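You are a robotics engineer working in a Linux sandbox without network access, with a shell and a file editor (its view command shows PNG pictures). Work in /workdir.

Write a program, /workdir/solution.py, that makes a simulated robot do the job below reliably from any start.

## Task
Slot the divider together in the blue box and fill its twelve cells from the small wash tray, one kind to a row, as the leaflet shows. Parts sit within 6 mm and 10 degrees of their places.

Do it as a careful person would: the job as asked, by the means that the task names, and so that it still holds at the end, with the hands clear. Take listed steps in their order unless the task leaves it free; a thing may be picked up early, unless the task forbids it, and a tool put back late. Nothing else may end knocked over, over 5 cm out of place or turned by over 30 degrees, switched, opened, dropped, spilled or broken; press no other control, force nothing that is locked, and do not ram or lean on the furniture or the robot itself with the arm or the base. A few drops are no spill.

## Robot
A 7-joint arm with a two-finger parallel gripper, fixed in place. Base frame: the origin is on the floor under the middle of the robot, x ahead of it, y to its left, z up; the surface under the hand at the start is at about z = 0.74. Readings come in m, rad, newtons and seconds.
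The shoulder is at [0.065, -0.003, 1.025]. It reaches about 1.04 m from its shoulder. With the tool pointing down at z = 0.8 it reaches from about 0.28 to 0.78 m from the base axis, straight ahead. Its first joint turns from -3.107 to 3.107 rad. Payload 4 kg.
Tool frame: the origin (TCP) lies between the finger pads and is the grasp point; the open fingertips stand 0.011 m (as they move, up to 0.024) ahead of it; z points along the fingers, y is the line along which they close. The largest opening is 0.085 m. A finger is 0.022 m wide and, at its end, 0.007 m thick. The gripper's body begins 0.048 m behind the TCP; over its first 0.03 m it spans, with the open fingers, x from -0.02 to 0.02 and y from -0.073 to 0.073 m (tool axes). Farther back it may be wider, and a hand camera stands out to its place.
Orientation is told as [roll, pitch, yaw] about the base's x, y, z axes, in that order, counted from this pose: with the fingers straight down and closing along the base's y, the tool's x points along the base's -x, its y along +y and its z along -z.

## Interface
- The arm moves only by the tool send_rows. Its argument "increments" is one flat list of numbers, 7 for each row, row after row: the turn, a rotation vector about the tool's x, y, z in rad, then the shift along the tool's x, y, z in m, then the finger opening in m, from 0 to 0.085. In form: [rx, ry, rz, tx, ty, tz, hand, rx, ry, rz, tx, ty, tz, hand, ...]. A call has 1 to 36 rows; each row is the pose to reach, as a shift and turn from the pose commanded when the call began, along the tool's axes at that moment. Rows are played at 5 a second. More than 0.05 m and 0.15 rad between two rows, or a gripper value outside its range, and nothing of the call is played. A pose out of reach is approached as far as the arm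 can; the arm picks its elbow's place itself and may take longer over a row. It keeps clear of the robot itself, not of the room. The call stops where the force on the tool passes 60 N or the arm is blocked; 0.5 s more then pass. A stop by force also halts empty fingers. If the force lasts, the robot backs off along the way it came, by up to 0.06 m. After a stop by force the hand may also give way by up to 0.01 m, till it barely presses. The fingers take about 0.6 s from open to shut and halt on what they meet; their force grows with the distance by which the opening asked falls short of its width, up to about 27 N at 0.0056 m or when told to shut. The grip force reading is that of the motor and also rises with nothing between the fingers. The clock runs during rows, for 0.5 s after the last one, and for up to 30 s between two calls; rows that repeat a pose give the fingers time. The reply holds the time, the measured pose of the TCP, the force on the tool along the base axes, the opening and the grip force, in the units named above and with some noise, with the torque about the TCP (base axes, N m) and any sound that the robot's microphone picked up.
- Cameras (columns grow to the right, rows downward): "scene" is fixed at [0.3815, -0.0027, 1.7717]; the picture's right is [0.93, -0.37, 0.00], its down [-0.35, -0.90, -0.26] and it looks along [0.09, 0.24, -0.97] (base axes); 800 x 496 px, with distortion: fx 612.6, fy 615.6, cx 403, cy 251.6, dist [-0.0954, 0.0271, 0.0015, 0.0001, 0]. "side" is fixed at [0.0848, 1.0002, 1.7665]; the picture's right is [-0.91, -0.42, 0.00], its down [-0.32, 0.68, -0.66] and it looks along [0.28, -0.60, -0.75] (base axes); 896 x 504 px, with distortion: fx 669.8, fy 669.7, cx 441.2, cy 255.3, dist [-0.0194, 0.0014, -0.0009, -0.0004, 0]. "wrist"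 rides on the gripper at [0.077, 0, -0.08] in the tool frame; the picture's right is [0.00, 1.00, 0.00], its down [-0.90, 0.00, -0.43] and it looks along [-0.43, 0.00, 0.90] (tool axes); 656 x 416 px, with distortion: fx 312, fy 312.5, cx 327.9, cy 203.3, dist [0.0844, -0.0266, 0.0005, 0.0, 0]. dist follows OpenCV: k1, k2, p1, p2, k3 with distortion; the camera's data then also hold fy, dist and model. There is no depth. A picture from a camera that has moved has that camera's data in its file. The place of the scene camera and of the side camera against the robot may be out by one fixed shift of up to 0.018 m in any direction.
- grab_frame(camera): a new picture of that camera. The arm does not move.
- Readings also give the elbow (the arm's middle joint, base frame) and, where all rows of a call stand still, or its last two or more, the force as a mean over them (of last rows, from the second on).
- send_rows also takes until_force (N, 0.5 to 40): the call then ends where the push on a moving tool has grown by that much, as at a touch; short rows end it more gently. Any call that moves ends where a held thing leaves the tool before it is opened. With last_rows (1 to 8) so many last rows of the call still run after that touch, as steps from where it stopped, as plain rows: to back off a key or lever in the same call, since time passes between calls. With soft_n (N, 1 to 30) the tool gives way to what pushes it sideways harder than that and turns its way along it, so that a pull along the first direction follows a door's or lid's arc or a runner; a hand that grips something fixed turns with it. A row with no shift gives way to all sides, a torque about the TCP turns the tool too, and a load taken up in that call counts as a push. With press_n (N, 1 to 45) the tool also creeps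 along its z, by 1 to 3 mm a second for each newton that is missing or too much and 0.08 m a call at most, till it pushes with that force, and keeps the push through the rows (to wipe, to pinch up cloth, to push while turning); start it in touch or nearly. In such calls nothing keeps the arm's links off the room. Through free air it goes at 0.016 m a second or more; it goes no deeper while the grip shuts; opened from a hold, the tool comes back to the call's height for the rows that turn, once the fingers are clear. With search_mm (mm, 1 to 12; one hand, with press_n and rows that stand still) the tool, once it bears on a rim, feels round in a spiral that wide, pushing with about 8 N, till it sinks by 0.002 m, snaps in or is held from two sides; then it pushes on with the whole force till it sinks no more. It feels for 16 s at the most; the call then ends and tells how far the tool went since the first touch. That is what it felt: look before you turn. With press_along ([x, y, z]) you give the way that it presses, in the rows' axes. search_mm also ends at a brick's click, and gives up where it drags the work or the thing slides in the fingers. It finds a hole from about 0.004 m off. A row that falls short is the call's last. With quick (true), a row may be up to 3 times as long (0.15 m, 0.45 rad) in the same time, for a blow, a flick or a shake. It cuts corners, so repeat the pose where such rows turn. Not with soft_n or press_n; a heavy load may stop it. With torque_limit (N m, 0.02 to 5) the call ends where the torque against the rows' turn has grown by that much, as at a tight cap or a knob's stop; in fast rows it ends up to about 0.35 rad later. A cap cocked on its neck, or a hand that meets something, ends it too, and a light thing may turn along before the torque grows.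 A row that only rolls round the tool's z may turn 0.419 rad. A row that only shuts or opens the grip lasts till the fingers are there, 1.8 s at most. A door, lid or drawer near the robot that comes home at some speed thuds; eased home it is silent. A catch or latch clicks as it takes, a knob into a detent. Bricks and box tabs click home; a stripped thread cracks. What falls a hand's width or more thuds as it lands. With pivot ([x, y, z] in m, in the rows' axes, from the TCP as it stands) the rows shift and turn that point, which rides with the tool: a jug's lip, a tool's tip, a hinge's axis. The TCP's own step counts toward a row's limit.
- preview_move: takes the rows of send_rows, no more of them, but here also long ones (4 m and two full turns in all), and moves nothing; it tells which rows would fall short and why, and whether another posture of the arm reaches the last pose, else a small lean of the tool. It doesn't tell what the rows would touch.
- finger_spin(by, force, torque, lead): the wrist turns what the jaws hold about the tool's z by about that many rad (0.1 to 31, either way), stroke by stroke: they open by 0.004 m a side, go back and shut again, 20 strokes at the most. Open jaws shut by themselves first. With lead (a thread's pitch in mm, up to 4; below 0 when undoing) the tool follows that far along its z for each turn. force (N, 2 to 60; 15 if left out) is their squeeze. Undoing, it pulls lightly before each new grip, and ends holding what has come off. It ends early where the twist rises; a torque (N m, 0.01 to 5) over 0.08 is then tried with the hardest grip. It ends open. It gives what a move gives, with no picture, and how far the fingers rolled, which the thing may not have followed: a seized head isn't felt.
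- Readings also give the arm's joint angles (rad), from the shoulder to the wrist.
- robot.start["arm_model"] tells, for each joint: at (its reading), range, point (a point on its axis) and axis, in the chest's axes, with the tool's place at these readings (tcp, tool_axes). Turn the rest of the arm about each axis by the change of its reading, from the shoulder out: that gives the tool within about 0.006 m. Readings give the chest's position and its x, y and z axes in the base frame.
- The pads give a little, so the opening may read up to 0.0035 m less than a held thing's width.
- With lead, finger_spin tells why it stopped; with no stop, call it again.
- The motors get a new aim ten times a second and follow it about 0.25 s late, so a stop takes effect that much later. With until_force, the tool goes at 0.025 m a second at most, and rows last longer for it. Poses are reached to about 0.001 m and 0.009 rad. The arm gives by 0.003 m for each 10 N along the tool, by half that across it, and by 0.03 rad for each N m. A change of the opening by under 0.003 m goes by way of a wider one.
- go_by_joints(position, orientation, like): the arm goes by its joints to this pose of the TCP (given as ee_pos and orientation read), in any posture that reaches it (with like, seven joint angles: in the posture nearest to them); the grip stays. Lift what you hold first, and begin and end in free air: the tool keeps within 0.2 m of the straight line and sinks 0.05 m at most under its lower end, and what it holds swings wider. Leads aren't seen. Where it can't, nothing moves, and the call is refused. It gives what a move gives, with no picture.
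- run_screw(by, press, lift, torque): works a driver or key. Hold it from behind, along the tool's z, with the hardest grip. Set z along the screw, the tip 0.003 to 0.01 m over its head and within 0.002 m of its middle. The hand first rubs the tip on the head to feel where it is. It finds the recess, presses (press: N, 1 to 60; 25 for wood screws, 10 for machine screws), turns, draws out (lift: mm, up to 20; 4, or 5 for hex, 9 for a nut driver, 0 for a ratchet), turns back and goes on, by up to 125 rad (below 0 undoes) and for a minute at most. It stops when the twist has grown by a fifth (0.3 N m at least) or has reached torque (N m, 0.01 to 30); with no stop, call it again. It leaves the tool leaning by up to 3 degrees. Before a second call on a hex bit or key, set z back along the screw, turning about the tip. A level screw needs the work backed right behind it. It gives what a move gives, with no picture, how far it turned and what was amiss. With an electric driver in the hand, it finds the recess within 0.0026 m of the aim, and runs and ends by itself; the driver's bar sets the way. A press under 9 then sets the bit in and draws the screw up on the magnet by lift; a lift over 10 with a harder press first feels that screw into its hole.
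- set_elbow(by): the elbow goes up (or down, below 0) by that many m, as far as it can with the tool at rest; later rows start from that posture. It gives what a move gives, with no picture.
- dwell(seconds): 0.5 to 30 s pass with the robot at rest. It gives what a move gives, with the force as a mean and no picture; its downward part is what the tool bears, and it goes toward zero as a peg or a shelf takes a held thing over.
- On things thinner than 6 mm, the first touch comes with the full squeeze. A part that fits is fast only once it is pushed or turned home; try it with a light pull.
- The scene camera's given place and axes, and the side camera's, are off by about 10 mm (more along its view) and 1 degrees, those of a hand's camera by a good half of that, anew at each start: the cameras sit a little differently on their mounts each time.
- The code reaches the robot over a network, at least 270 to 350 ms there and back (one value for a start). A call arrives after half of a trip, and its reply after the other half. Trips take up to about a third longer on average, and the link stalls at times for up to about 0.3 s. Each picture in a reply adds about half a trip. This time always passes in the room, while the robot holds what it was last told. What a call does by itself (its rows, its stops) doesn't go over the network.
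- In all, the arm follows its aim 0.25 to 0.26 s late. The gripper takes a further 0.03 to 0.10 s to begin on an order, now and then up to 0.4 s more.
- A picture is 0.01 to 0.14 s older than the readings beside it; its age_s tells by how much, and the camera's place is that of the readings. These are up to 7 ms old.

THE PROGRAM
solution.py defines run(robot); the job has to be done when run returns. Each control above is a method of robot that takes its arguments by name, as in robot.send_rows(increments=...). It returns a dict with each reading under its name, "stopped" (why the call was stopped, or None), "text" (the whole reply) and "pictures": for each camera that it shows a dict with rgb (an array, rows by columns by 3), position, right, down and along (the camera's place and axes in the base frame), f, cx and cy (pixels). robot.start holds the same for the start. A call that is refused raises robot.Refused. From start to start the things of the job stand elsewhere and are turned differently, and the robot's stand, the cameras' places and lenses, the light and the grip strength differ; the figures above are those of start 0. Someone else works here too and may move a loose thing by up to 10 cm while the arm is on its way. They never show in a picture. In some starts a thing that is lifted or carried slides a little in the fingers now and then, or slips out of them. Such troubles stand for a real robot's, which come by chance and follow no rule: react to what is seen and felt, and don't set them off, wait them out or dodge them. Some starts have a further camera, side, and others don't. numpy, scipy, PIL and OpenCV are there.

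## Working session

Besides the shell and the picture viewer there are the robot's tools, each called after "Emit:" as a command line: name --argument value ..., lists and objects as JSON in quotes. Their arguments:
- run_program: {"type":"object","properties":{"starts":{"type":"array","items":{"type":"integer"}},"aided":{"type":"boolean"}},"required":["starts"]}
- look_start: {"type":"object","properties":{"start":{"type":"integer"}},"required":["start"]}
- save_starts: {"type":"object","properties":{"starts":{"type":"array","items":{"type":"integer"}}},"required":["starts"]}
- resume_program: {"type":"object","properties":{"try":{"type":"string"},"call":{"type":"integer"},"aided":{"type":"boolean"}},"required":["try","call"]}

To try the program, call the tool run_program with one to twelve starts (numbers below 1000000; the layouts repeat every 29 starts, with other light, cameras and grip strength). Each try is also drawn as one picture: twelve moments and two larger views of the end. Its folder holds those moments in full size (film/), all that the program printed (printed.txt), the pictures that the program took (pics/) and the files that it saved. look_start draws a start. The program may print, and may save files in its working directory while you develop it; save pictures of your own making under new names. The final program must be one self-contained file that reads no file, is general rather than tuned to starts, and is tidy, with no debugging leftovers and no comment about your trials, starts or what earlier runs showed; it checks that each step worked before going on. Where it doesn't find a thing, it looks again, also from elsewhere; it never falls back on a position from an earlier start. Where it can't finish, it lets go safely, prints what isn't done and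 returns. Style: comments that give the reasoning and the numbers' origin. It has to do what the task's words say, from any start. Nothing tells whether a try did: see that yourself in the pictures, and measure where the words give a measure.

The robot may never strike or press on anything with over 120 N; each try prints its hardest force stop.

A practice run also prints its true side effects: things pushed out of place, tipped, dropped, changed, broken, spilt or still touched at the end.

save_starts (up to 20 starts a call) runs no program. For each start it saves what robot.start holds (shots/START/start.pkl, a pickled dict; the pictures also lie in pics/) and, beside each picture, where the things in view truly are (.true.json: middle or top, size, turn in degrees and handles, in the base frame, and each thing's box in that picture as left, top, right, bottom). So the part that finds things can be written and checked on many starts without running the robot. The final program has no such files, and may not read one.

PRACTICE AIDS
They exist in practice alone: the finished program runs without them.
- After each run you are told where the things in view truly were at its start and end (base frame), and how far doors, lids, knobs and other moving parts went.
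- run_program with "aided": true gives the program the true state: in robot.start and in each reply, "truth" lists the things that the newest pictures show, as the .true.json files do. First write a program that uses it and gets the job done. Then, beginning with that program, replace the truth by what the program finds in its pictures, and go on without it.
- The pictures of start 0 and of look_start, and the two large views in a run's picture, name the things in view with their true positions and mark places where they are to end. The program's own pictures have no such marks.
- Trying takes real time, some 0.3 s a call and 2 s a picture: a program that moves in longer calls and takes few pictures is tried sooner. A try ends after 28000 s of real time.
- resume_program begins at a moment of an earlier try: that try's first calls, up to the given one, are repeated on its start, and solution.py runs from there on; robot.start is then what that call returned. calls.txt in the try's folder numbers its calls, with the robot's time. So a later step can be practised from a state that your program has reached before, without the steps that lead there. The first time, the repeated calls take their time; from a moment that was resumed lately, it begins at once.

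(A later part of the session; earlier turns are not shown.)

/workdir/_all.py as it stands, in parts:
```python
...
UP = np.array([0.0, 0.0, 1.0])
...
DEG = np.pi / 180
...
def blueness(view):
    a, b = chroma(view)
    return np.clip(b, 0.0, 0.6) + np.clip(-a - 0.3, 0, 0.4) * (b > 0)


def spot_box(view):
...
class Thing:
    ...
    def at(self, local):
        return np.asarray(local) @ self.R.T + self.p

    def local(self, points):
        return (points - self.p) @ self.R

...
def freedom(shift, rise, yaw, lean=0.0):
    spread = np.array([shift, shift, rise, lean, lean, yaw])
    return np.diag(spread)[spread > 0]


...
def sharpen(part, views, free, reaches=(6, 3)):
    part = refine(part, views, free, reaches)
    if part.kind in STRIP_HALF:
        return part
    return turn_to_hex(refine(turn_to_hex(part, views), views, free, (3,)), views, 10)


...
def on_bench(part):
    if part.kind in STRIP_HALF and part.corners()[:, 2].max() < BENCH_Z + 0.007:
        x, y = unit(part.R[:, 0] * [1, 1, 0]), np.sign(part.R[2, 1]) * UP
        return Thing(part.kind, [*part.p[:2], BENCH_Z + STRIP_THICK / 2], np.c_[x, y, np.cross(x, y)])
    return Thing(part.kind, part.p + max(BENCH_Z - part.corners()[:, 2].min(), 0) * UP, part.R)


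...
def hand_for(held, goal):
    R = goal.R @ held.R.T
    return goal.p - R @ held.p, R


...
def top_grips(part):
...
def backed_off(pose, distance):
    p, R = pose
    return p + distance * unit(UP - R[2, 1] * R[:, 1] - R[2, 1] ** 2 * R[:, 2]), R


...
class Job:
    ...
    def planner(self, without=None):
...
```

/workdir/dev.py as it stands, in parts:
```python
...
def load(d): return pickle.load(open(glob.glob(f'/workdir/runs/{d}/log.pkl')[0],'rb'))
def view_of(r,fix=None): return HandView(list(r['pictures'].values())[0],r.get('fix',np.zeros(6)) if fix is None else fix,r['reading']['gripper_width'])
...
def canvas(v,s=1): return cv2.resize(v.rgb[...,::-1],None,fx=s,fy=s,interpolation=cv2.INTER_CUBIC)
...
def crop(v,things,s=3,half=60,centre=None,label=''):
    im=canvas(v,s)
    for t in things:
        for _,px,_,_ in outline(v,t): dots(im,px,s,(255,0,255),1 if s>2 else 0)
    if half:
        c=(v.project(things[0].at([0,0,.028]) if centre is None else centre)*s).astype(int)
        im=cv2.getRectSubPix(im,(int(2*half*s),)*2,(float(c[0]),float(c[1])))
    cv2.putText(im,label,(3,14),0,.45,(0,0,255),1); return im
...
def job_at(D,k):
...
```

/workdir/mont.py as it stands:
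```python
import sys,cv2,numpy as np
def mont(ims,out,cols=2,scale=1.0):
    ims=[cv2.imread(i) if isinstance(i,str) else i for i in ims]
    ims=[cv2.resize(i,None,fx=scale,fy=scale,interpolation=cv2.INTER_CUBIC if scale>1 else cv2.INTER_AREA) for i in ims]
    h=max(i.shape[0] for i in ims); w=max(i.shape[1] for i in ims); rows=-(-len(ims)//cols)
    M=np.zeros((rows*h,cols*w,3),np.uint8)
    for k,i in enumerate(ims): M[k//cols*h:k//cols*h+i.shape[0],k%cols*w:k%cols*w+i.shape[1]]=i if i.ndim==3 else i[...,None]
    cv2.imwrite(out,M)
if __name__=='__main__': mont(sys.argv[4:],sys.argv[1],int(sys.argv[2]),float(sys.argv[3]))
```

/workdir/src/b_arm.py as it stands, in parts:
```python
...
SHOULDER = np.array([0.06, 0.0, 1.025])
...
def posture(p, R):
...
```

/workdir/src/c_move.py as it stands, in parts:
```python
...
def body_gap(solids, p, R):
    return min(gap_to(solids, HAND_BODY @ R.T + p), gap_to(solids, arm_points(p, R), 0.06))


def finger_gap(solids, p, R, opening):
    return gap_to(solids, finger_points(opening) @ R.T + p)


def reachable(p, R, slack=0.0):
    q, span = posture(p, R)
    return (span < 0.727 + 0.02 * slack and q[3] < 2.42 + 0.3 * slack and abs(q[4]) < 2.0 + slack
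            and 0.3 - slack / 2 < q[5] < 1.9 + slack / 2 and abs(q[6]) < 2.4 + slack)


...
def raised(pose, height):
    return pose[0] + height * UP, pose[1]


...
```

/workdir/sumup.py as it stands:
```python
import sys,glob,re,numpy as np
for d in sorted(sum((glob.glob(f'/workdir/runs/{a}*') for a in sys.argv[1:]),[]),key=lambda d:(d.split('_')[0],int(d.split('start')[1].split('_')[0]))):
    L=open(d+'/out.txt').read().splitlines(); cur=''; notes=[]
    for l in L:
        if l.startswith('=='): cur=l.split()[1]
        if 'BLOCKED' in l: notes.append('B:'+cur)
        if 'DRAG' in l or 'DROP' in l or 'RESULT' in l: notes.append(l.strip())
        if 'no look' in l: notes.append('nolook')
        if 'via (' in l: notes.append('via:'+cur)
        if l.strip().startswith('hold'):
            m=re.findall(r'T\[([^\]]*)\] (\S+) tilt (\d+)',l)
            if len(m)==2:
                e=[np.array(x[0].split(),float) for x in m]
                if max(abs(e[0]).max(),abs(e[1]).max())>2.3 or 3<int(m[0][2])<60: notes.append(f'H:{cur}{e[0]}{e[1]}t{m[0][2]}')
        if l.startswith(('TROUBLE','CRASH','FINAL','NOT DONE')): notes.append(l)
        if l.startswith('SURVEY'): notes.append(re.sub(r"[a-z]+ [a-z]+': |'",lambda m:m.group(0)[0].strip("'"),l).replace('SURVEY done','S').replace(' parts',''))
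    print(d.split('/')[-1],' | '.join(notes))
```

Emit:
run_program --starts '[1,9,10,11,12,13,14,15]' --aided true

```text
start 1: the program ran to its end; ended at 902 s after 452 calls; force stops 0; side effects: none; picture: runs/015_start1/film.png
truly, at the start (base frame, m): blue divider box middle [0.453, 0.478, 0.763], turned 44.0 degrees; long divider strip middle [0.393, 0.641, 0.771], turned -66.0 degrees; long divider strip middle [0.359, 0.626, 0.771], turned -66.0 degrees; short divider strip middle [0.324, 0.61, 0.771], turned -66.0 degrees; short divider strip middle [0.289, 0.595, 0.771], turned -66.0 degrees; short divider strip middle [0.254, 0.579, 0.771], turned -66.0 degrees; brass hose tail middle [0.761, 0.184, 0.77], turned 17.0 degrees; brass hose tail middle [0.538, 0.378, 0.77], turned 16.0 degrees; brass hose tail middle [0.474, 0.257, 0.77], turned -63.0 degrees; brass hose tail middle [0.888, 0.277, 0.77], turned 83.0 degrees; red capped nipple middle [0.705, 0.122, 0.769], turned -127.0 degrees; red capped nipple middle [0.581, 0.156, 0.769], turned 110.0 degrees; red capped nipple middle [0.538, 0.196, 0.769], turned 18.0 degrees; red capped nipple middle [0.852, 0.371, 0.769], turned 54.0 degrees; green collared coupling middle [0.697, 0.225, 0.774], turned -176.0 degrees; green collared coupling middle [0.604, 0.425, 0.768], turned -78.0 degrees
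truly, at the end (base frame, m): blue divider box middle [0.453, 0.477, 0.763], turned 44.0 degrees; long divider strip middle [0.438, 0.492, 0.765], turned -136.0 degrees; long divider strip middle [0.467, 0.462, 0.765], turned -136.0 degrees; short divider strip middle [0.483, 0.506, 0.765], turned -46.0 degrees; short divider strip middle [0.453, 0.477, 0.765], turned -46.0 degrees; short divider strip middle [0.422, 0.448, 0.765], turned -46.0 degrees; brass hose tail middle [0.378, 0.463, 0.776], turned -15.0 degrees; brass hose tail middle [0.439, 0.523, 0.776], turned 44.0 degrees; brass hose tail middle [0.469, 0.551, 0.776], turned -16.0 degrees; brass hose tail middle [0.407, 0.493, 0.776], turned -136.0 degrees; red capped nipple middle [0.407, 0.431, 0.775], turned -134.0 degrees; red capped nipple middle [0.437, 0.463, 0.775], turned 165.0 degrees; red capped nipple middle [0.467, 0.493, 0.775], turned 43.0 degrees; red capped nipple middle [0.498, 0.521, 0.775], turned 104.0 degrees; green collared coupling middle [0.53, 0.491, 0.774], turned 165.0 degrees; green collared coupling middle [0.498, 0.462, 0.774], turned -137.0 degrees
the fingers missed a green coupling; looking again

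start 9: the program ran to its end; ended at 1135 s after 609 calls; force stops 0; side effects: none; picture: runs/015_start9/film.png
truly, at the start (base frame, m): blue divider box middle [0.509, 0.128, 0.763], turned 179.0 degrees; long divider strip middle [0.519, 0.343, 0.771], turned -102.0 degrees; long divider strip middle [0.482, 0.35, 0.771], turned -102.0 degrees; short divider strip middle [0.445, 0.358, 0.771], turned -102.0 degrees; short divider strip middle [0.408, 0.366, 0.771], turned -102.0 degrees; short divider strip middle [0.37, 0.374, 0.771], turned -102.0 degrees; brass hose tail middle [0.448, -0.281, 0.77], turned -55.0 degrees; brass hose tail middle [0.468, -0.017, 0.77], turned -157.0 degrees; brass hose tail middle [0.677, -0.241, 0.77], turned 131.0 degrees; brass hose tail middle [0.364, 0.146, 0.77], turned 174.0 degrees; red capped nipple middle [0.407, 0.004, 0.769], turned 95.0 degrees; red capped nipple middle [0.581, -0.244, 0.769], turned 0.0 degrees; red capped nipple middle [0.382, 0.226, 0.769], turned -85.0 degrees; red capped nipple middle [0.56, -0.184, 0.775], turned 102.0 degrees; green collared coupling middle [0.336, 0.006, 0.768], turned 112.0 degrees; green collared coupling middle [0.349, -0.277, 0.768], turned 13.0 degrees
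truly, at the end (base frame, m): blue divider box middle [0.509, 0.128, 0.763], turned 179.0 degrees; long divider strip middle [0.519, 0.343, 0.771], turned -102.0 degrees; long divider strip middle [0.482, 0.35, 0.771], turned -102.0 degrees; short divider strip middle [0.445, 0.358, 0.771], turned -102.0 degrees; short divider strip middle [0.408, 0.366, 0.771], turned -102.0 degrees; short divider strip middle [0.37, 0.374, 0.771], turned -102.0 degrees; brass hose tail middle [0.448, -0.281, 0.77], turned -55.0 degrees; brass hose tail middle [0.468, -0.017, 0.77], turned -157.0 degrees; brass hose tail middle [0.677, -0.241, 0.77], turned 131.0 degrees; brass hose tail middle [0.364, 0.146, 0.77], turned 174.0 degrees; red capped nipple middle [0.407, 0.004, 0.769], turned 95.0 degrees; red capped nipple middle [0.581, -0.244, 0.769], turned 0.0 degrees; red capped nipple middle [0.382, 0.226, 0.769], turned -85.0 degrees; red capped nipple middle [0.56, -0.184, 0.775], turned 102.0 degrees; green collared coupling middle [0.336, 0.006, 0.768], turned 112.0 degrees; green collared coupling middle [0.349, -0.277, 0.768], turned 13.0 degrees
the box was moved; looking again
the box was moved; looking again
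the box was moved; looking again
the box was moved; looking again
the box was moved; looking again
the box was moved; looking again
the box was moved; looking again
the box was moved; looking again
the box was moved; looking again
the box was moved; looking again
the box was moved; looking again
the box was moved; looking again
the box was moved; looking again
the box was moved; looking again
the box was moved; looking again
the box was moved; looking again
the box was moved; looking again
Not in place: 2 x long strip, 3 x short strip, 4 x hose tail, 4 x red nipple, 4 x green coupling

start 10: the program ran to its end; ended at 891 s after 439 calls; force stops 0; side effects: none; picture: runs/015_start10/film.png
truly, at the start (base frame, m): blue divider box middle [0.512, 0.429, 0.763], turned -45.0 degrees; long divider strip middle [0.401, 0.579, 0.771], turned -67.0 degrees; long divider strip middle [0.366, 0.565, 0.771], turned -67.0 degrees; short divider strip middle [0.331, 0.55, 0.771], turned -67.0 degrees; short divider strip middle [0.296, 0.535, 0.771], turned -67.0 degrees; short divider strip middle [0.26, 0.521, 0.771], turned -67.0 degrees; brass hose tail middle [0.697, 0.231, 0.776], turned 161.0 degrees; brass hose tail middle [0.884, 0.211, 0.77], turned 118.0 degrees; brass hose tail middle [0.404, 0.273, 0.77], turned 105.0 degrees; brass hose tail middle [0.758, 0.085, 0.77], turned -9.0 degrees; red capped nipple middle [0.809, 0.327, 0.769], turned -54.0 degrees; red capped nipple middle [0.898, 0.278, 0.769], turned -114.0 degrees; red capped nipple middle [0.455, 0.319, 0.769], turned 122.0 degrees; red capped nipple middle [0.774, 0.231, 0.775], turned 147.0 degrees; green collared coupling middle [0.593, 0.308, 0.768], turned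 34.0 degrees; green collared coupling middle [0.593, 0.064, 0.768], turned -40.0 degrees
truly, at the end (base frame, m): blue divider box middle [0.511, 0.427, 0.763], turned -46.0 degrees; long divider strip middle [0.526, 0.441, 0.765], turned 134.0 degrees; long divider strip middle [0.496, 0.412, 0.765], turned 134.0 degrees; short divider strip middle [0.54, 0.397, 0.765], turned -136.0 degrees; short divider strip middle [0.482, 0.457, 0.765], turned -136.0 degrees; short divider strip middle [0.512, 0.426, 0.765], turned -136.0 degrees; brass hose tail middle [0.528, 0.472, 0.776], turned -166.0 degrees; brass hose tail middle [0.586, 0.41, 0.776], turned 131.0 degrees; brass hose tail middle [0.556, 0.442, 0.776], turned 133.0 degrees; brass hose tail middle [0.497, 0.5, 0.776], turned 14.0 degrees; red capped nipple middle [0.556, 0.381, 0.775], turned -106.0 degrees; red capped nipple middle [0.468, 0.473, 0.775], turned -164.0 degrees; red capped nipple middle [0.498, 0.441, 0.775], turned 134.0 degrees; red capped nipple middle [0.527, 0.412, 0.775], turned -165.0 degrees; green collared coupling middle [0.523, 0.354, 0.774], turned 136.0 degrees; green collared coupling middle [0.496, 0.384, 0.774], turned 17.0 degrees

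start 11: the program ran to its end; ended at 898 s after 435 calls; force stops 0; side effects: none; picture: runs/015_start11/film.png
truly, at the start (base frame, m): blue divider box middle [0.382, 0.438, 0.763], turned -43.0 degrees; long divider strip middle [0.177, 0.643, 0.771], turned -18.0 degrees; long divider strip middle [0.165, 0.607, 0.771], turned -18.0 degrees; short divider strip middle [0.153, 0.571, 0.771], turned -18.0 degrees; short divider strip middle [0.141, 0.535, 0.771], turned -18.0 degrees; short divider strip middle [0.129, 0.499, 0.771], turned -18.0 degrees; brass hose tail middle [0.185, 0.339, 0.77], turned 103.0 degrees; brass hose tail middle [0.331, 0.173, 0.77], turned 79.0 degrees; brass hose tail middle [0.369, 0.303, 0.77], turned -32.0 degrees; brass hose tail middle [0.258, 0.406, 0.77], turned -87.0 degrees; red capped nipple middle [0.297, 0.352, 0.769], turned 25.0 degrees; red capped nipple middle [0.552, 0.077, 0.769], turned -31.0 degrees; red capped nipple middle [0.667, 0.332, 0.769], turned 15.0 degrees; red capped nipple middle [0.579, 0.136, 0.769], turned -52.0 degrees; green collared coupling middle [0.679, 0.214, 0.768], turned -76.0 degrees; green collared coupling middle [0.318, 0.275, 0.768], turned 60.0 degrees
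truly, at the end (base frame, m): blue divider box middle [0.382, 0.438, 0.763], turned -43.0 degrees; long divider strip middle [0.396, 0.453, 0.765], turned -43.0 degrees; long divider strip middle [0.367, 0.423, 0.765], turned -43.0 degrees; short divider strip middle [0.351, 0.467, 0.765], turned -133.0 degrees; short divider strip middle [0.382, 0.438, 0.765], turned -133.0 degrees; short divider strip middle [0.412, 0.409, 0.765], turned -133.0 degrees; brass hose tail middle [0.426, 0.453, 0.776], turned 77.0 degrees; brass hose tail middle [0.395, 0.484, 0.776], turned 76.0 degrees; brass hose tail middle [0.364, 0.512, 0.776], turned 16.0 degrees; brass hose tail middle [0.456, 0.426, 0.776], turned -103.0 degrees; red capped nipple middle [0.398, 0.423, 0.775], turned 16.0 degrees; red capped nipple middle [0.365, 0.454, 0.775], turned -163.0 degrees; red capped nipple middle [0.427, 0.395, 0.775], turned -42.0 degrees; red capped nipple middle [0.335, 0.482, 0.775], turned -163.0 degrees; green collared coupling middle [0.399, 0.366, 0.774], turned -156.0 degrees; green collared coupling middle [0.368, 0.394, 0.774], turned 77.0 degrees
a part does not sit as it should; looking again

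start 12: the program ran to its end; ended at 956 s after 475 calls; force stops 0; side effects: none; picture: runs/015_start12/film.png
truly, at the start (base frame, m): blue divider box middle [0.566, 0.414, 0.763], turned -40.0 degrees; long divider strip middle [0.369, 0.555, 0.771], turned -68.0 degrees; long divider strip middle [0.334, 0.541, 0.771], turned -68.0 degrees; short divider strip middle [0.298, 0.527, 0.771], turned -68.0 degrees; short divider strip middle [0.263, 0.513, 0.771], turned -68.0 degrees; short divider strip middle [0.228, 0.498, 0.771], turned -68.0 degrees; brass hose tail middle [0.438, 0.355, 0.77], turned 124.0 degrees; brass hose tail middle [0.758, 0.07, 0.77], turned -153.0 degrees; brass hose tail middle [0.607, 0.071, 0.77], turned -53.0 degrees; brass hose tail middle [0.573, 0.113, 0.77], turned 40.0 degrees; red capped nipple middle [0.784, 0.347, 0.769], turned 35.0 degrees; red capped nipple middle [0.832, 0.131, 0.769], turned -37.0 degrees; red capped nipple middle [0.528, 0.295, 0.769], turned -148.0 degrees; red capped nipple middle [0.869, 0.192, 0.769], turned -124.0 degrees; green collared coupling middle [0.697, 0.154, 0.774], turned -176.0 degrees; green collared coupling middle [0.697, 0.307, 0.774], turned 160.0 degrees
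truly, at the end (base frame, m): blue divider box middle [0.566, 0.414, 0.763], turned -41.0 degrees; long divider strip middle [0.579, 0.43, 0.765], turned 139.0 degrees; long divider strip middle [0.552, 0.398, 0.765], turned 139.0 degrees; short divider strip middle [0.597, 0.387, 0.765], turned -131.0 degrees; short divider strip middle [0.565, 0.414, 0.765], turned -131.0 degrees; short divider strip middle [0.533, 0.442, 0.765], turned -131.0 degrees; brass hose tail middle [0.578, 0.461, 0.776], turned 140.0 degrees; brass hose tail middle [0.545, 0.486, 0.776], turned 20.0 degrees; brass hose tail middle [0.64, 0.404, 0.776], turned -42.0 degrees; brass hose tail middle [0.61, 0.432, 0.776], turned 80.0 degrees; red capped nipple middle [0.549, 0.427, 0.775], turned 79.0 degrees; red capped nipple middle [0.518, 0.454, 0.775], turned -40.0 degrees; red capped nipple middle [0.582, 0.398, 0.775], turned -160.0 degrees; red capped nipple middle [0.615, 0.372, 0.775], turned -41.0 degrees; green collared coupling middle [0.555, 0.369, 0.774], turned -161.0 degrees; green collared coupling middle [0.587, 0.341, 0.774], turned 141.0 degrees
the fingers missed a red nipple; looking again
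a part does not sit as it should; looking again

start 13: the program ran to its end; ended at 1195 s after 569 calls; force stops 0; side effects: dv strip on the floor; picture: runs/015_start13/film.png
truly, at the start (base frame, m): blue divider box middle [0.594, 0.431, 0.763], turned -46.0 degrees; long divider strip middle [0.408, 0.582, 0.771], turned -58.0 degrees; long divider strip middle [0.375, 0.562, 0.771], turned -58.0 degrees; short divider strip middle [0.343, 0.542, 0.771], turned -58.0 degrees; short divider strip middle [0.311, 0.522, 0.771], turned -58.0 degrees; short divider strip middle [0.279, 0.502, 0.771], turned -58.0 degrees; brass hose tail middle [0.542, 0.323, 0.77], turned 132.0 degrees; brass hose tail middle [0.507, 0.361, 0.77], turned -38.0 degrees; brass hose tail middle [0.694, 0.153, 0.776], turned 169.0 degrees; brass hose tail middle [0.426, 0.364, 0.77], turned -82.0 degrees; red capped nipple middle [0.798, 0.121, 0.769], turned -34.0 degrees; red capped nipple middle [0.906, 0.343, 0.769], turned 1.0 degrees; red capped nipple middle [0.529, 0.252, 0.769], turned -10.0 degrees; red capped nipple middle [0.735, 0.068, 0.769], turned 79.0 degrees; green collared coupling middle [0.482, 0.291, 0.768], turned -12.0 degrees; green collared coupling middle [0.637, 0.098, 0.768], turned -91.0 degrees
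truly, at the end (base frame, m): blue divider box middle [0.59, 0.435, 0.763], turned -45.0 degrees; long divider strip middle [0.605, 0.449, 0.765], turned 135.0 degrees; long divider strip middle [0.575, 0.42, 0.765], turned 135.0 degrees; short divider strip middle [0.59, 0.434, 0.765], turned -135.0 degrees; short divider strip middle [0.404, 0.475, 0.001], turned 139.0 degrees; short divider strip middle [0.56, 0.465, 0.765], turned -135.0 degrees; brass hose tail middle [0.542, 0.323, 0.77], turned 132.0 degrees; brass hose tail middle [0.507, 0.361, 0.77], turned -38.0 degrees; brass hose tail middle [0.694, 0.153, 0.776], turned 169.0 degrees; brass hose tail middle [0.426, 0.364, 0.77], turned -82.0 degrees; red capped nipple middle [0.798, 0.121, 0.769], turned -34.0 degrees; red capped nipple middle [0.906, 0.343, 0.769], turned 1.0 degrees; red capped nipple middle [0.529, 0.252, 0.769], turned -10.0 degrees; red capped nipple middle [0.735, 0.068, 0.769], turned 79.0 degrees; green collared coupling middle [0.482, 0.291, 0.768], turned -12.0 degrees; green collared coupling middle [0.637, 0.098, 0.768], turned -91.0 degrees
a short strip slipped from the fingers; looking again
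a short strip is not where it was; looking again
no short strip can be taken; looking again
no short strip can be taken; looking again
no short strip can be taken; looking again
no short strip can be taken; looking again
no short strip can be taken; looking again
no short strip can be taken; looking again
no short strip can be taken; looking again
no short strip can be taken; looking again
no short strip can be taken; looking again
Not in place: 1 x short strip, 4 x hose tail, 4 x red nipple, 4 x green coupling

start 14: the program ran to its end; ended at 888 s after 438 calls; force stops 0; side effects: none; picture: runs/015_start14/film.png
truly, at the start (base frame, m): blue divider box middle [0.548, 0.353, 0.763], turned -41.0 degrees; long divider strip middle [0.369, 0.509, 0.771], turned -47.0 degrees; long divider strip middle [0.341, 0.483, 0.771], turned -47.0 degrees; short divider strip middle [0.313, 0.457, 0.771], turned -47.0 degrees; short divider strip middle [0.285, 0.432, 0.771], turned -47.0 degrees; short divider strip middle [0.257, 0.406, 0.771], turned -47.0 degrees; brass hose tail middle [0.407, 0.293, 0.77], turned -93.0 degrees; brass hose tail middle [0.525, 0.155, 0.77], turned 94.0 degrees; brass hose tail middle [0.908, 0.137, 0.77], turned 23.0 degrees; brass hose tail middle [0.437, 0.178, 0.77], turned 113.0 degrees; red capped nipple middle [0.734, -0.008, 0.769], turned 90.0 degrees; red capped nipple middle [0.508, 0.233, 0.769], turned 95.0 degrees; red capped nipple middle [0.659, 0.198, 0.775], turned 146.0 degrees; red capped nipple middle [0.469, 0.12, 0.769], turned 40.0 degrees; green collared coupling middle [0.598, 0.233, 0.768], turned -42.0 degrees; green collared coupling middle [0.553, 0.047, 0.768], turned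 -100.0 degrees
truly, at the end (base frame, m): blue divider box middle [0.548, 0.354, 0.763], turned -41.0 degrees; long divider strip middle [0.561, 0.37, 0.765], turned 139.0 degrees; long divider strip middle [0.534, 0.338, 0.765], turned 139.0 degrees; short divider strip middle [0.547, 0.354, 0.765], turned -131.0 degrees; short divider strip middle [0.516, 0.382, 0.765], turned -131.0 degrees; short divider strip middle [0.58, 0.326, 0.765], turned -131.0 degrees; brass hose tail middle [0.591, 0.374, 0.776], turned -103.0 degrees; brass hose tail middle [0.559, 0.4, 0.776], turned 139.0 degrees; brass hose tail middle [0.53, 0.428, 0.776], turned 18.0 degrees; brass hose tail middle [0.622, 0.343, 0.776], turned 82.0 degrees; red capped nipple middle [0.501, 0.395, 0.775], turned 78.0 degrees; red capped nipple middle [0.563, 0.34, 0.775], turned 79.0 degrees; red capped nipple middle [0.595, 0.313, 0.775], turned 137.0 degrees; red capped nipple middle [0.531, 0.369, 0.775], turned 76.0 degrees; green collared coupling middle [0.474, 0.364, 0.774], turned 18.0 degrees; green collared coupling middle [0.505, 0.337, 0.774], turned -44.0 degrees
no short strip can be taken; looking again

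start 15: the program ran to its end; ended at 871 s after 446 calls; force stops 0; side effects: none; picture: runs/015_start15/film.png
truly, at the start (base frame, m): blue divider box middle [0.454, 0.352, 0.763], turned 30.0 degrees; long divider strip middle [0.301, 0.501, 0.771], turned -48.0 degrees; long divider strip middle [0.273, 0.475, 0.771], turned -48.0 degrees; short divider strip middle [0.245, 0.45, 0.771], turned -48.0 degrees; short divider strip middle [0.217, 0.424, 0.771], turned -48.0 degrees; short divider strip middle [0.189, 0.398, 0.771], turned -48.0 degrees; brass hose tail middle [0.356, 0.196, 0.77], turned -156.0 degrees; brass hose tail middle [0.608, -0.05, 0.77], turned -80.0 degrees; brass hose tail middle [0.665, 0.122, 0.776], turned 141.0 degrees; brass hose tail middle [0.433, 0.117, 0.77], turned -95.0 degrees; red capped nipple middle [0.843, 0.155, 0.769], turned 36.0 degrees; red capped nipple middle [0.506, 0.201, 0.769], turned -136.0 degrees; red capped nipple middle [0.341, 0.268, 0.769], turned -40.0 degrees; red capped nipple middle [0.74, 0.064, 0.769], turned 167.0 degrees; green collared coupling middle [0.627, 0.083, 0.774], turned -176.0 degrees; green collared coupling middle [0.495, 0.053, 0.768], turned -101.0 degrees
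truly, at the end (base frame, m): blue divider box middle [0.452, 0.35, 0.763], turned 31.0 degrees; long divider strip middle [0.442, 0.368, 0.765], turned -150.0 degrees; long divider strip middle [0.463, 0.332, 0.765], turned -150.0 degrees; short divider strip middle [0.488, 0.371, 0.765], turned -60.0 degrees; short divider strip middle [0.416, 0.329, 0.765], turned -59.0 degrees; short divider strip middle [0.452, 0.35, 0.765], turned -60.0 degrees; brass hose tail middle [0.412, 0.374, 0.776], turned -89.0 degrees; brass hose tail middle [0.377, 0.353, 0.776], turned 150.0 degrees; brass hose tail middle [0.486, 0.418, 0.776], turned 151.0 degrees; brass hose tail middle [0.449, 0.397, 0.776], turned -89.0 degrees; red capped nipple middle [0.506, 0.383, 0.775], turned -149.0 degrees; red capped nipple middle [0.469, 0.36, 0.775], turned -151.0 degrees; red capped nipple middle [0.434, 0.34, 0.775], turned -30.0 degrees; red capped nipple middle [0.398, 0.317, 0.775], turned 30.0 degrees; green collared coupling middle [0.492, 0.326, 0.774], turned -150.0 degrees; green collared coupling middle [0.42, 0.283, 0.774], turned -31.0 degrees
```

```bash
cd /workdir; python sumup.py 015 | cut -c1-900; grep -n -v "play\|   pic\|seated\|^box" runs/015_start13/out.txt | cut -c1-150 | sed -n '/slipped/,$p' | head -60; cat > t31.py <<'E'
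from dev import *
D=load('015_start9')
ims=[]
for k in range(0,13):
    v=view_of(D['log'][k]); s=spot_box(v); print(k,D['log'][k]['tag'],s)
    if k in (0,1,3,10,11,12):
        ims.append(canvas(v)); 
        ims[-1][blueness(v)*v.clear>.4]=(255,0,255)
mont(ims,'/tmp/m.png',2,.8)
E
python t31.py
```

```text
015_start1 S 0 {r4, g4, h4, l2, s3} [] | H:hose[0.4 0.6 0.3][ 0.1  0.4 -0.1]t8 | H:red[-0.5 -0.5  0.4][-0.4 -0.5 -0.2]t8 | H:red[-0.3 -0.3  0.5][-0.4 -0.3 -3.6]t0 | TROUBLE the fingers missed a green coupling | S 13 {g4} [] | FINAL 15 worst mm/yaw/tilt [2.55 2.   0.  ]
015_start9 TROUBLE the box was moved | TROUBLE the box was moved | TROUBLE the box was moved | TROUBLE the box was moved | TROUBLE the box was moved | TROUBLE the box was moved | TROUBLE the box was moved | TROUBLE the box was moved | TROUBLE the box was moved | TROUBLE the box was moved | TROUBLE the box was moved | TROUBLE the box was moved | TROUBLE the box was moved | TROUBLE the box was moved | TROUBLE the box was moved | TROUBLE the box was moved | TROUBLE the box was moved | NOT DONE {'long strip': 2, 'short strip': 3, 'hose tail': 4, 'red nipple': 4, 'green coupling': 4}
015_start10 S 0 {r4, h4, g4, l2, s3} [] | B:short | B:short | H:hose[-0.7 -0.1  0.6][-0.7 -0.3 -3.1]t0 | H:red[-0.7  0.8  0.6][-0.8  0.5 -2.7]t0 | H:red[-1.8  0.5  0.9][-2.5 -0.7 -2.8]t0 | H:green[-0.5 -2.6  0. ][-0.2 -2.6 -0.2]t1 | FINAL 15 worst mm/yaw/tilt [2.15 3.   0.  ]
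015_start11 S 0 {r4, g4, h4, s3, l2} [] | H:green[-1.4 -0.9 -0.6][-1.3 -0.9 -1.1]t7 | TROUBLE a part does not sit as it should | S 17 {} [] | FINAL 15 worst mm/yaw/tilt [2.35 7.   0.  ]
015_start12 S 0 {g4, r4, h4, s3, l2} [] | TROUBLE the fingers missed a red nipple | S 9 {g4, r4} [] | H:red[ 0.9 -0.9  0.5][ 1.2 -0.6 -4.6]t0 | TROUBLE a part does not sit as it should | S 15 {g2} [] | FINAL 15 worst mm/yaw/tilt [2.23 2.   0.  ]
015_start13 S 0 {r4, g4, h4, l2, s3} [] | B:short | TROUBLE a short strip slipped from the fingers | S 3 {r4, h4, g4, s2} [(short strip, 90), (short strip, 4)] | DRAG [ 43.47 -11.64   0.  ] | DRAG [ 43.47 -11.64   0.  ] | DRAG [ 43.47 -11.64   0.  ] | via:short | via:short | TROUBLE a short strip is not where it was | S 3 {r4, h4, g4, s1} [] | TROUBLE no short strip can be taken | S 4 {g4, r4, h4} [] | TROUBLE no short strip can be taken | S 4 {r4, h4, g4} [] | TROUBLE no short strip can be taken | S 4 {r4, g4, h4} [] | TROUBLE no short strip can be taken | S 4 {r4, h4, g4} [] | TROUBLE no short strip can be taken | S 4 {r4, g4, h4} [] | TROUBLE no short strip can be taken | S 4 {g4, r4, h4} [] | TROUBLE no short strip can be taken | S 4 {r4, g4, h4} [] | TROUBLE no short strip can be taken | S 4 {r4, h4, g4} [] | TROUBLE no short strip can be taken | NOT DONE {'short strip': 1, 'hose ta
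015_start14 S 0 {h4, g4, r4, l2, s2} [] | B:short | TROUBLE no short strip can be taken | S 4 {h4, r4, g4, s1} [] | H:hose[0.8 0.1 0.3][ 0.8 -0.6 -3.4]t6 | FINAL 15 worst mm/yaw/tilt [2.22 3.   0.  ]
015_start15 S 0 {r4, g4, h4, l2, s3} [] | B:long | B:long | FINAL 15 worst mm/yaw/tilt [1.69 2.   0.  ]
166:TROUBLE a short strip slipped from the fingers
192:   box [-5.85  0.57  0.  ] 0.088 0.962 T[-0.8  0.3  0. ] 0.5 tilt 0
195:   box [ 0.12 -0.08  0.  ] -0.001 0.983 T[-0.8  0.2  0. ] 0.5 tilt 0
198:   box [-0.21  0.24  0.  ] -0.042 0.966 T[-0.8  0.5  0. ] 0.4 tilt 0
203:      try fit_fallen short strip [0.3  0.52 0.77] 89.798 [0.75 1.24]
204:      try fit_fallen short strip [0.34 0.54 0.76] 51.735 [0.34 0.81]
205:      try fit_fallen short strip [0.34 0.54 0.76] 82.583 [0.29 0.84]
206:      try fit_fallen short strip [0.34 0.54 0.75] 3.689 [0.59 0.95]
207:      try fit_fallen short strip [0.32 0.55 0.75] 38.45 [0.16 0.13]
208:      try fit_fallen short strip [0.32 0.54 0.75] 48.566 [0.45 0.06]
209:SURVEY done 3 parts {'red nipple': 4, 'hose tail': 4, 'green coupling': 4, 'short strip': 2} [('short strip', 90), ('short strip', 4)]
210:== short strip [0.3  0.52 0.77] 90
217:   inspect [0.3  0.52 0.77] 89.53 0.82 1.245 T[-0.3  0.7  1.5] -0.1 tilt 90
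218:== short strip [0.34 0.54 0.75] 4
219:   DRAG [ 43.47 -11.64   0.  ]
226:== short strip [0.32 0.48 0.77] 90
233:   inspect [0.31 0.51 0.77] 87.428 0.85 1.174 T[-0.8 -0.4  1.7] -0.2 tilt 90
234:== short strip [0.34 0.54 0.75] 4
235:   DRAG [ 43.47 -11.64   0.  ]
242:== short strip [0.33 0.47 0.77] 87
249:   inspect [0.31 0.5  0.77] 88.293 0.87 1.27 T[-1.  -0.4  1.8] -0.1 tilt 90
250:== short strip [0.34 0.54 0.75] 4
251:   DRAG [ 43.47 -11.64   0.  ]
258:== short strip [0.33 0.47 0.77] 88
265:   inspect [0.33 0.47 0.77] 89.858 0.89 1.279 T[-0.6  0.   1.7] -0.2 tilt 90
266:   plan pitch 180 0.058 via (array([-0.54,  0.02,  0.  ]), 90)
281:   lean [ 0.45  3.12 -1.21] [-0.09  2.14 -0.13] [-0.01 -0.03  0.1 ]
285:== short strip [0.37 0.36 0.74] 90
292:   inspect [0.37 0.36 0.74] 90.0 0.956 1.205 T[-0.8  0.5  0.5] -0.2 tilt 90
293:   plan pitch 180 0.058 via (array([-0.58,  0.02,  0.  ]), 90)
310:   lean [ 0.47 11.6  -1.42] [0.02 3.84 1.  ] [ 0.06  0.03 -0.1 ]
314:== short strip [0.34 0.4  0.74] 90
321:   inspect [0.24 0.24 0.74] 11.994 0.007 0.265 T?
322:TROUBLE a short strip is not where it was
347:   box [-1.47  1.35  0.  ] -0.751 0.646 T[ 4.9 -4.8  0. ] 0.4 tilt 0
352:   box [ 0.32 -0.11  0.  ] -0.003 0.974 T[-0.8  0.1  0. ] 0.5 tilt 0
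355:   box [0.17 0.1  0.  ] -0.011 0.98 T[-0.6  0.1  0. ] 0.5 tilt 0
358:   box [-0.28 -0.09  0.  ] -0.031 0.962 T[-0.8  0.2  0. ] 0.4 tilt 0
363:SURVEY done 3 parts {'red nipple': 4, 'hose tail': 4, 'green coupling': 4, 'short strip': 1} []
364:== short strip [0.34 0.54 0.75] 0
365:   plan pitch 10 0.023 via None
370:   above [ 0.52 -1.17  0.  ] 0.36 0.702 0.752 T[0.3 0.8 0. ] 0.0 tilt 0
380:   hold [-0.1   0.17 -0.02] [-0. -0. -0.] 0.88 T[-0.2  0.8  0. ] -0.3 tilt 0 T[-0.2  0.6  0. ] -0.3 tilt 0
381:   box [-0.17  0.04  0.  ] 0.016 0.969 T[-0.8  0.3  0. ] 0.4 tilt 0
392:   box [-1.13 -0.07  0.  ] 0.17 0.98 T[-0.6  0.   0. ] -0.4 tilt 0
394:TROUBLE no short strip can be taken
419:   box [-7.27  0.75  0.  ] 0.459 0.967 T[-0.6  0.   0. ] -0.4 tilt 0
422:   box [0.24 0.22 0.  ] -0.019 0.98 T[-0.3  0.   0. ] -0.4 tilt 0
425:   box [-0.39 -0.28  0.  ] -0.01 0.962 T[-0.8  0.1  0. ] -0.4 tilt 0
431:SURVEY done 4 parts {'green coupling': 4, 'red nipple': 4, 'hose tail': 4} []
432:TROUBLE no short strip can be taken
457:   box [-4.23 -0.31  0.  ] -0.233 0.971 T[-0.6  0.2  0. ] -0.4 tilt 0
460:   box [0.1  0.06 0.  ] 0.005 0.98 T[-0.5  0.1  0. ] -0.4 tilt 0
463:   box [-0.28 -0.38  0.  ] -0.053 0.966 T[-0.9  0.1  0. ] -0.4 tilt 0
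469:SURVEY done 4 parts {'red nipple': 4, 'hose tail': 4, 'green coupling': 4} []
470:TROUBLE no short strip can be taken
495:   box [-7.31  1.01  0.  ] 0.221 0.962 T[-0.7  0.2  0. ] -0.4 tilt 0
498:   box [0.2  0.15 0.  ] 0.021 0.98 T[-0.5  0.1  0. ] -0.4 tilt 0
501:   box [-0.16 -0.33  0.  ] -0.042 0.957 T[-0.8  0.   0. ] -0.4 tilt 0
507:SURVEY done 4 parts {'red nipple': 4, 'green coupling': 4, 'hose tail': 4} []
0 survey [0.5  0.14 3.11]
1 survey [0.49 0.14 3.12]
2 survey None
3 survey [0.5  0.13 3.12]
4 survey [0.5  0.12 3.11]
5 survey [0.49 0.12 3.12]
6 survey None
7 survey [0.5  0.12 3.11]
8 survey [0.5  0.11 3.13]
9 survey None
10 box [0.51 0.14 3.13]
11 box [0.5  0.12 3.11]
12 box [0.52 0.12 3.11]
```

```bash
cd /workdir && sed -n '266,322p' runs/015_start13/out.txt | cut -c1-170; cat > t34.py <<'E'
from dev import *
D=load(sys.argv[1])
ims=[]
for k in map(int,sys.argv[4:]):
    r=D['log'][k]; v=view_of(r); ims.append(crop(v,[Thing(*p) for p in r['parts']],1,0,label=str(k)))
mont(ims,'/tmp/m.png',int(sys.argv[2]),float(sys.argv[3]))
E
sed -n '210,217p' runs/015_start13/out.txt | grep pic
```

```text
   plan pitch 180 0.058 via (array([-0.54,  0.02,  0.  ]), 90)
   play 6  t 456.7 err [-0.13  1.24 -0.19] [-6.85 -6.44 -0.84] z 0.846 F [ 0.1 -1.1 -0.3] w 0.058 
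   play 2  t 457.9 err [-0.16  1.62 -1.9 ] [-6.85 -6.44 -0.84] z 0.829 F [ 0.5 -0.7  0.3] w 0.058 
   play 9 {'until_force': 4.0} t 460.5 err [0.05 0.78 0.  ] [-7.31 -5.56 -0.85] z 0.791 F [ 0.  -0.1 -0.2] w 0.058 
   play 4  t 462.4 err [0.15 0.98 1.2 ] [-7.31 -5.56 -0.85] z 0.792 F [0.1 0.1 0.3] w 0.044 
   play 5 {'until_force': 2} t 464.2 err [-0.95  1.18  0.1 ] [-7.31 -5.56 -0.85] z 0.787 F [-0.5  0.8 -0.5] w 0.044 
   play 4  t 466.0 err [-0.75  1.28  0.3 ] [-5.54 -4.63  0.15] z 0.787 F [1.  0.2 3.2] w 0.038 
   play 5 {'until_force': 12} t 467.8 err [-0.6   0.51  0.2 ] [-5.08 -5.52  0.16] z 0.812 F [-0.2 -0.2 -0.6] w 0.038 
   play 4  t 469.4 err [0.7  0.01 0.3 ] [-5.08 -5.51 -0.84] z 0.852 F [-0.2 -0.4  0.8] w 0.038 
   play 23  t 474.9 err [0.37 1.14 0.22] [-2.12 -2.12 -3.14] z 0.842 F [ 0.6 -0.2 -0.2] w 0.038 
   play 4  t 478.5 err [0.17 1.24 0.12] [-2.12 -2.12 -2.14] z 0.842 F [ 0.4 -0.1  0.2] w 0.038 
   play 13 {'until_force': 4.0} t 481.9 err [-0.53  1.04  1.02] [-2.12 -2.12 -2.14] z 0.781 F [ 0.3  0.1 -1.5] w 0.038 
   play 1 {'until_force': 4.0} t 482.9 err [-0.33 -0.66 -0.08] [-2.12 -2.12 -2.14] z 0.78 F [-0.1 -0.5 -0.3] w 0.038 
   play 14 {'until_force': 3} t 485.8 err [ 1.07  0.44 10.32] [-3.54 -3.53 -3.14] z 0.763 F [ 0.2 -0.2  0.2] w 0.038 stopped in row 10: the force on the tool changed b
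   play 4  t 487.4 err [0.1 0.1 1.3] [-0.01 -2.83  0.01] z 0.763 F [-0.6 -0.1  2.9] w 0.038 
   lean [ 0.45  3.12 -1.21] [-0.09  2.14 -0.13] [-0.01 -0.03  0.1 ]
   play 4  t 489.2 err [-0.2 -0.1 -0. ] [-0.01 -2.83  0.01] z 0.761 F [-0.5 -0.2  0.1] w 0.046 
   play 5 {'until_force': 12} t 491.0 err [-0.8 -0.6  1.3] [-0.01 -2.83  0.01] z 0.783 F [ 0.2 -0.3 -0.1] w 0.046 
   play 4  t 492.7 err [ 0.6   0.   -0.88] [-0.01 -2.83  1.01] z 0.84 F [ 0.2 -0.2 -0.4] w 0.046 
== short strip [0.37 0.36 0.74] 90
   play 3  t 494.2 err [ 0.86 -1.76 -2.12] [-1.81  3.61 -0.67] z 0.877 F [0.5 0.2 0.7] w 0.046 
   pic 53 inspect
   play 15  t 498.5 err [-0.29 -1.2  -0.02] [-0.4   0.4  -2.73] z 0.879 F [-0.2  0.2 -0.7] w 0.046 
   pic 54 inspect
   play 15  t 502.8 err [-0.32 -1.15  1.58] [ 4.1  -1.13  1.85] z 0.88 F [ 0.   0.  -0.1] w 0.046 
   pic 55 inspect
   inspect [0.37 0.36 0.74] 90.0 0.956 1.205 T[-0.8  0.5  0.5] -0.2 tilt 90
   plan pitch 180 0.058 via (array([-0.58,  0.02,  0.  ]), 90)
   play 3  t 510.5 err [-1.37 -1.84  1.04] [ 0.72  3.53 -2.  ] z 0.846 F [-0.4 -0.6  0.6] w 0.058 
   play 4  t 512.1 err [-1.17 -1.84  0.54] [ 0.72  3.53 -0.  ] z 0.804 F [-0.6 -0.3 -0.5] w 0.058 
   play 9 {'until_force': 4.0} t 514.7 err [-0.97 -1.94  0.34] [ 0.72  3.53 -0.  ] z 0.764 F [ 0.4 -0.4  0.1] w 0.058 
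   play 1 {'until_force': 4.0} t 515.8 err [ 0.33  0.86 -0.16] [ 0.72  3.53 -0.  ] z 0.763 F [ 0.3  0.  -0.7] w 0.058 
   play 1 {'until_force': 4.0} t 517.0 err [-0.07 -0.14 -0.36] [ 0.72  3.53 -0.  ] z 0.763 F [ 0.1 -0.3 -0.7] w 0.058 
   play 4  t 518.9 err [-0.07 -0.04 -0.16] [ 0.72  3.53 -0.  ] z 0.763 F [0.6 0.2 0. ] w 0.044 
   play 5 {'until_force': 2} t 520.7 err [ 0.13 -0.64  2.74] [ 0.72  3.53 -0.  ] z 0.762 F [ 0.5 -1.1 -0.2] w 0.044 stopped in row 5: the force on the tool changed by
   play 4  t 522.5 err [0.3 0.  0.7] [ 2.81 -4.25 -0.01] z 0.763 F [-0.6  0.8  2.6] w 0.038 
   play 5 {'until_force': 12} t 524.4 err [ 0.36 -0.04 -0.6 ] [ 3.53 -2.13 -0.01] z 0.786 F [-0.1  0.2 -0.2] w 0.038 
   play 4  t 526.0 err [-2.64 -0.24 -0.59] [ 3.53 -2.13 -0.01] z 0.845 F [ 1.  -0.1 -0.3] w 0.038 
   play 3  t 527.6 err [-0.86 -0.22 -2.8 ] [-0.   -2.83 -1.55] z 0.842 F [ 0.4 -0.8  0.3] w 0.038 
   play 4  t 529.2 err [-0.86 -0.22 -2.5 ] [-0.   -2.83 -1.55] z 0.842 F [ 0.9 -0.2 -0.1] w 0.038 
   play 13 {'until_force': 4.0} t 532.6 err [-1.56  0.08 -1.8 ] [-0.   -2.83 -1.55] z 0.781 F [-0.1  0.  -0.2] w 0.038 
   play 1 {'until_force': 4.0} t 533.6 err [-0.16  0.08 -0.3 ] [ 1.41 -4.25 -3.54] z 0.782 F [-0.8 -0.5 -0.8] w 0.038 
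   play 14 {'until_force': 3} t 535.8 err [ 1.14  0.38 18.9 ] [-0.   -2.83 -1.55] z 0.775 F [-0.5 -1.3  0.1] w 0.038 stopped in row 7: the force on the tool changed by
   play 4  t 537.4 err [0.2 0.3 1.2] [ 6.37  0.7  -0.  ] z 0.774 F [-0.5 -1.3  3.2] w 0.038 
   lean [ 0.47 11.6  -1.42] [0.02 3.84 1.  ] [ 0.06  0.03 -0.1 ]
   play 4  t 539.2 err [ 0.3 -0.2 -0.2] [-3.53  2.13 -0.01] z 0.773 F [-0.6  0.8  0.1] w 0.046 
   play 5 {'until_force': 12} t 541.0 err [ 0.4 -0.8  0.2] [-2.82  2.83 -0.01] z 0.793 F [ 0.4 -0.3  0.4] w 0.046 
   play 4  t 542.7 err [1.7  1.7  1.64] [-0.  0.  0.] z 0.846 F [-1.1 -0.2  0.1] w 0.046 
== short strip [0.34 0.4  0.74] 90
   play 27  t 548.9 err [ 0.2  -0.16  0.68] [ 2.74  2.29 -3.21] z 0.879 F [-1.  -0.6  0.2] w 0.046 
   pic 56 inspect
   play 15  t 555.2 err [ 0.38  0.65 -1.12] [-3.65 -3.46 -1.46] z 0.878 F [ 0.2 -0.3 -0.3] w 0.046 
   pic 57 inspect
   play 15  t 559.5 err [ 0.73  0.01 -0.32] [ 4.05 -2.99  1.21] z 0.878 F [ 1.  -0.3  0.7] w 0.046 
   pic 58 inspect
   inspect [0.24 0.24 0.74] 11.994 0.007 0.265 T?
TROUBLE a short strip is not where it was
   pic 41 inspect
   pic 42 inspect
   pic 43 inspect
```

```bash
cd /workdir && python t34.py 015_start13 2 .9 41 43 53 55 && cat > t35.py <<'E'
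from dev import *
D=load('015_start13'); j=job_at(D,55); j.bumps=[]
part=[p for p in j.parts if 'strip' in p.kind and p.lean>1][0]
for k in (55,56,58): print([(t['centre'],t['tilt'],t['yaw']) for t in D['log'][k]['reading']['truth'] if 'short' in t['name']])
t=[t for t in D['log'][55]['reading']['truth'] if 'short' in t['name'] and t['tilt']>45][0]
print(j.bench.local(np.array(t['centre'])), j.bench.local(part.at(.019*UP)), j.bench.yaw/DEG, j.bench.local(SHOULDER))
V=[view_of(r) for r in D['log'][53:56]]
fit=on_bench(sharpen(part,V,freedom(0.003, 0.003, 0.05, 0.05), (10, 6, 3)))
P=j.planner(part)
for q in (part,fit):
  print(j.bench.local(q.at(.019*UP))*1e3)
  for h in top_grips(q):
    pose=hand_for(h,q); print(reachable(*pose),reachable(*backed_off(pose,.08)),reachable(*raised(pose,.08)),posture(*backed_off(pose,.08))[0],np.array([body_gap(P.everything,*pose),body_gap(P.solids,*backed_off(pose,.08)),finger_gap(P.solids,*pose,.023)])*1e3)
E
python t35.py
```

```text
[([0.342, 0.542, 0.771], 0, -58.0), ([0.355, 0.351, 0.741], 90, 135.0), ([0.562, 0.464, 0.765], 0, -135.0)]
[([0.342, 0.542, 0.771], 0, -58.0), ([0.404, 0.475, 0.001], 90, 139.0), ([0.562, 0.464, 0.765], 0, -135.0)]
[([0.342, 0.542, 0.771], 0, -58.0), ([0.404, 0.475, 0.001], 90, 139.0), ([0.562, 0.464, 0.765], 0, -135.0)]
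[-0.53  0.    0.  ] [-0.54  0.    0.  ] -45.003074859825915 [-0.5  -0.45  0.28]
[-535.5    4.     1.5]
True True True [ 1.93  1.51  0.    1.83  1.22  1.5  -1.76] [  2.93 -30.63   3.18]
True True True [-0.24  1.57  0.    2.01 -1.35  1.47  2.  ] [ 2.93 40.    3.18]
True True True [ 2.02  1.61  0.    2.08  1.41  1.48 -2.11] [-27.67 -48.76   3.22]
True False True [-0.3   1.74  0.    2.23 -1.55  1.54  2.4 ] [25.13  4.42  3.22]
False False False [ 2.04  1.81  0.    2.28  1.6   1.61 -2.52] [-58.5  -58.5    3.24]
False False False [-0.15  2.03  0.    2.37 -1.69  1.92  2.8 ] [-51.69 -58.5    3.24]
False False False [ 1.64  2.11  0.    2.39  1.76  2.27 -2.86] [-58.5  -58.5    3.25]
False False False [1.64 2.11 0.   2.39 1.76 2.27 0.28] [-58.5  -58.5    3.25]
False False False [-0.15  2.03  0.    2.37 -1.69  1.92 -0.34] [-51.69 -58.5    3.24]
False True False [2.04 1.81 0.   2.28 1.6  1.61 0.62] [-58.5  -58.5    3.24]
True True True [-0.3   1.74  0.    2.23 -1.55  1.54 -0.74] [25.13  4.42  3.22]
True True True [2.02 1.61 0.   2.08 1.41 1.48 1.03] [-27.67 -48.76   3.22]
True True True [-0.24  1.57  0.    2.01 -1.35  1.47 -1.14] [31.21 40.    3.18]
True True True [1.93 1.51 0.   1.83 1.22 1.5  1.39] [ 14.83 -30.63   3.18]
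[-535.63    4.63    1.5 ]
True True True [ 1.93  1.51  0.    1.82  1.22  1.5  -1.75] [  1.82 -30.07   2.53]
True True True [-0.24  1.57  0.    2.02 -1.36  1.47  2.  ] [ 2.77 40.    2.55]
True True True [ 2.01  1.6   0.    2.08  1.41  1.48 -2.1 ] [-25.97 -48.12   2.56]
True False True [-0.29  1.74  0.    2.23 -1.55  1.55  2.41] [24.33  3.35  2.6 ]
False False False [ 2.04  1.81  0.    2.28  1.6   1.61 -2.52] [-58.5  -58.5    2.58]
False False False [-0.14  2.03  0.    2.37 -1.7   1.94  2.81] [-52.36 -58.5    2.63]
False False False [ 1.65  2.11  0.    2.39  1.76  2.26 -2.85] [-58.5  -58.5    2.57]
False False False [1.65 2.11 0.   2.39 1.76 2.26 0.29] [-58.5  -58.5    2.57]
False False False [-0.14  2.03  0.    2.37 -1.7   1.94 -0.34] [-52.36 -58.5    2.63]
False True False [2.04 1.81 0.   2.28 1.6  1.61 0.63] [-58.5  -58.5    2.58]
True True True [-0.29  1.74  0.    2.23 -1.55  1.55 -0.73] [24.33  3.35  2.6 ]
True True True [2.01 1.6  0.   2.08 1.41 1.48 1.04] [-25.97 -48.12   2.56]
True True True [-0.24  1.57  0.    2.02 -1.36  1.47 -1.14] [30.98 40.    2.55]
True True True [1.93 1.51 0.   1.82 1.22 1.5  1.39] [ 15.15 -30.07   2.53]
```

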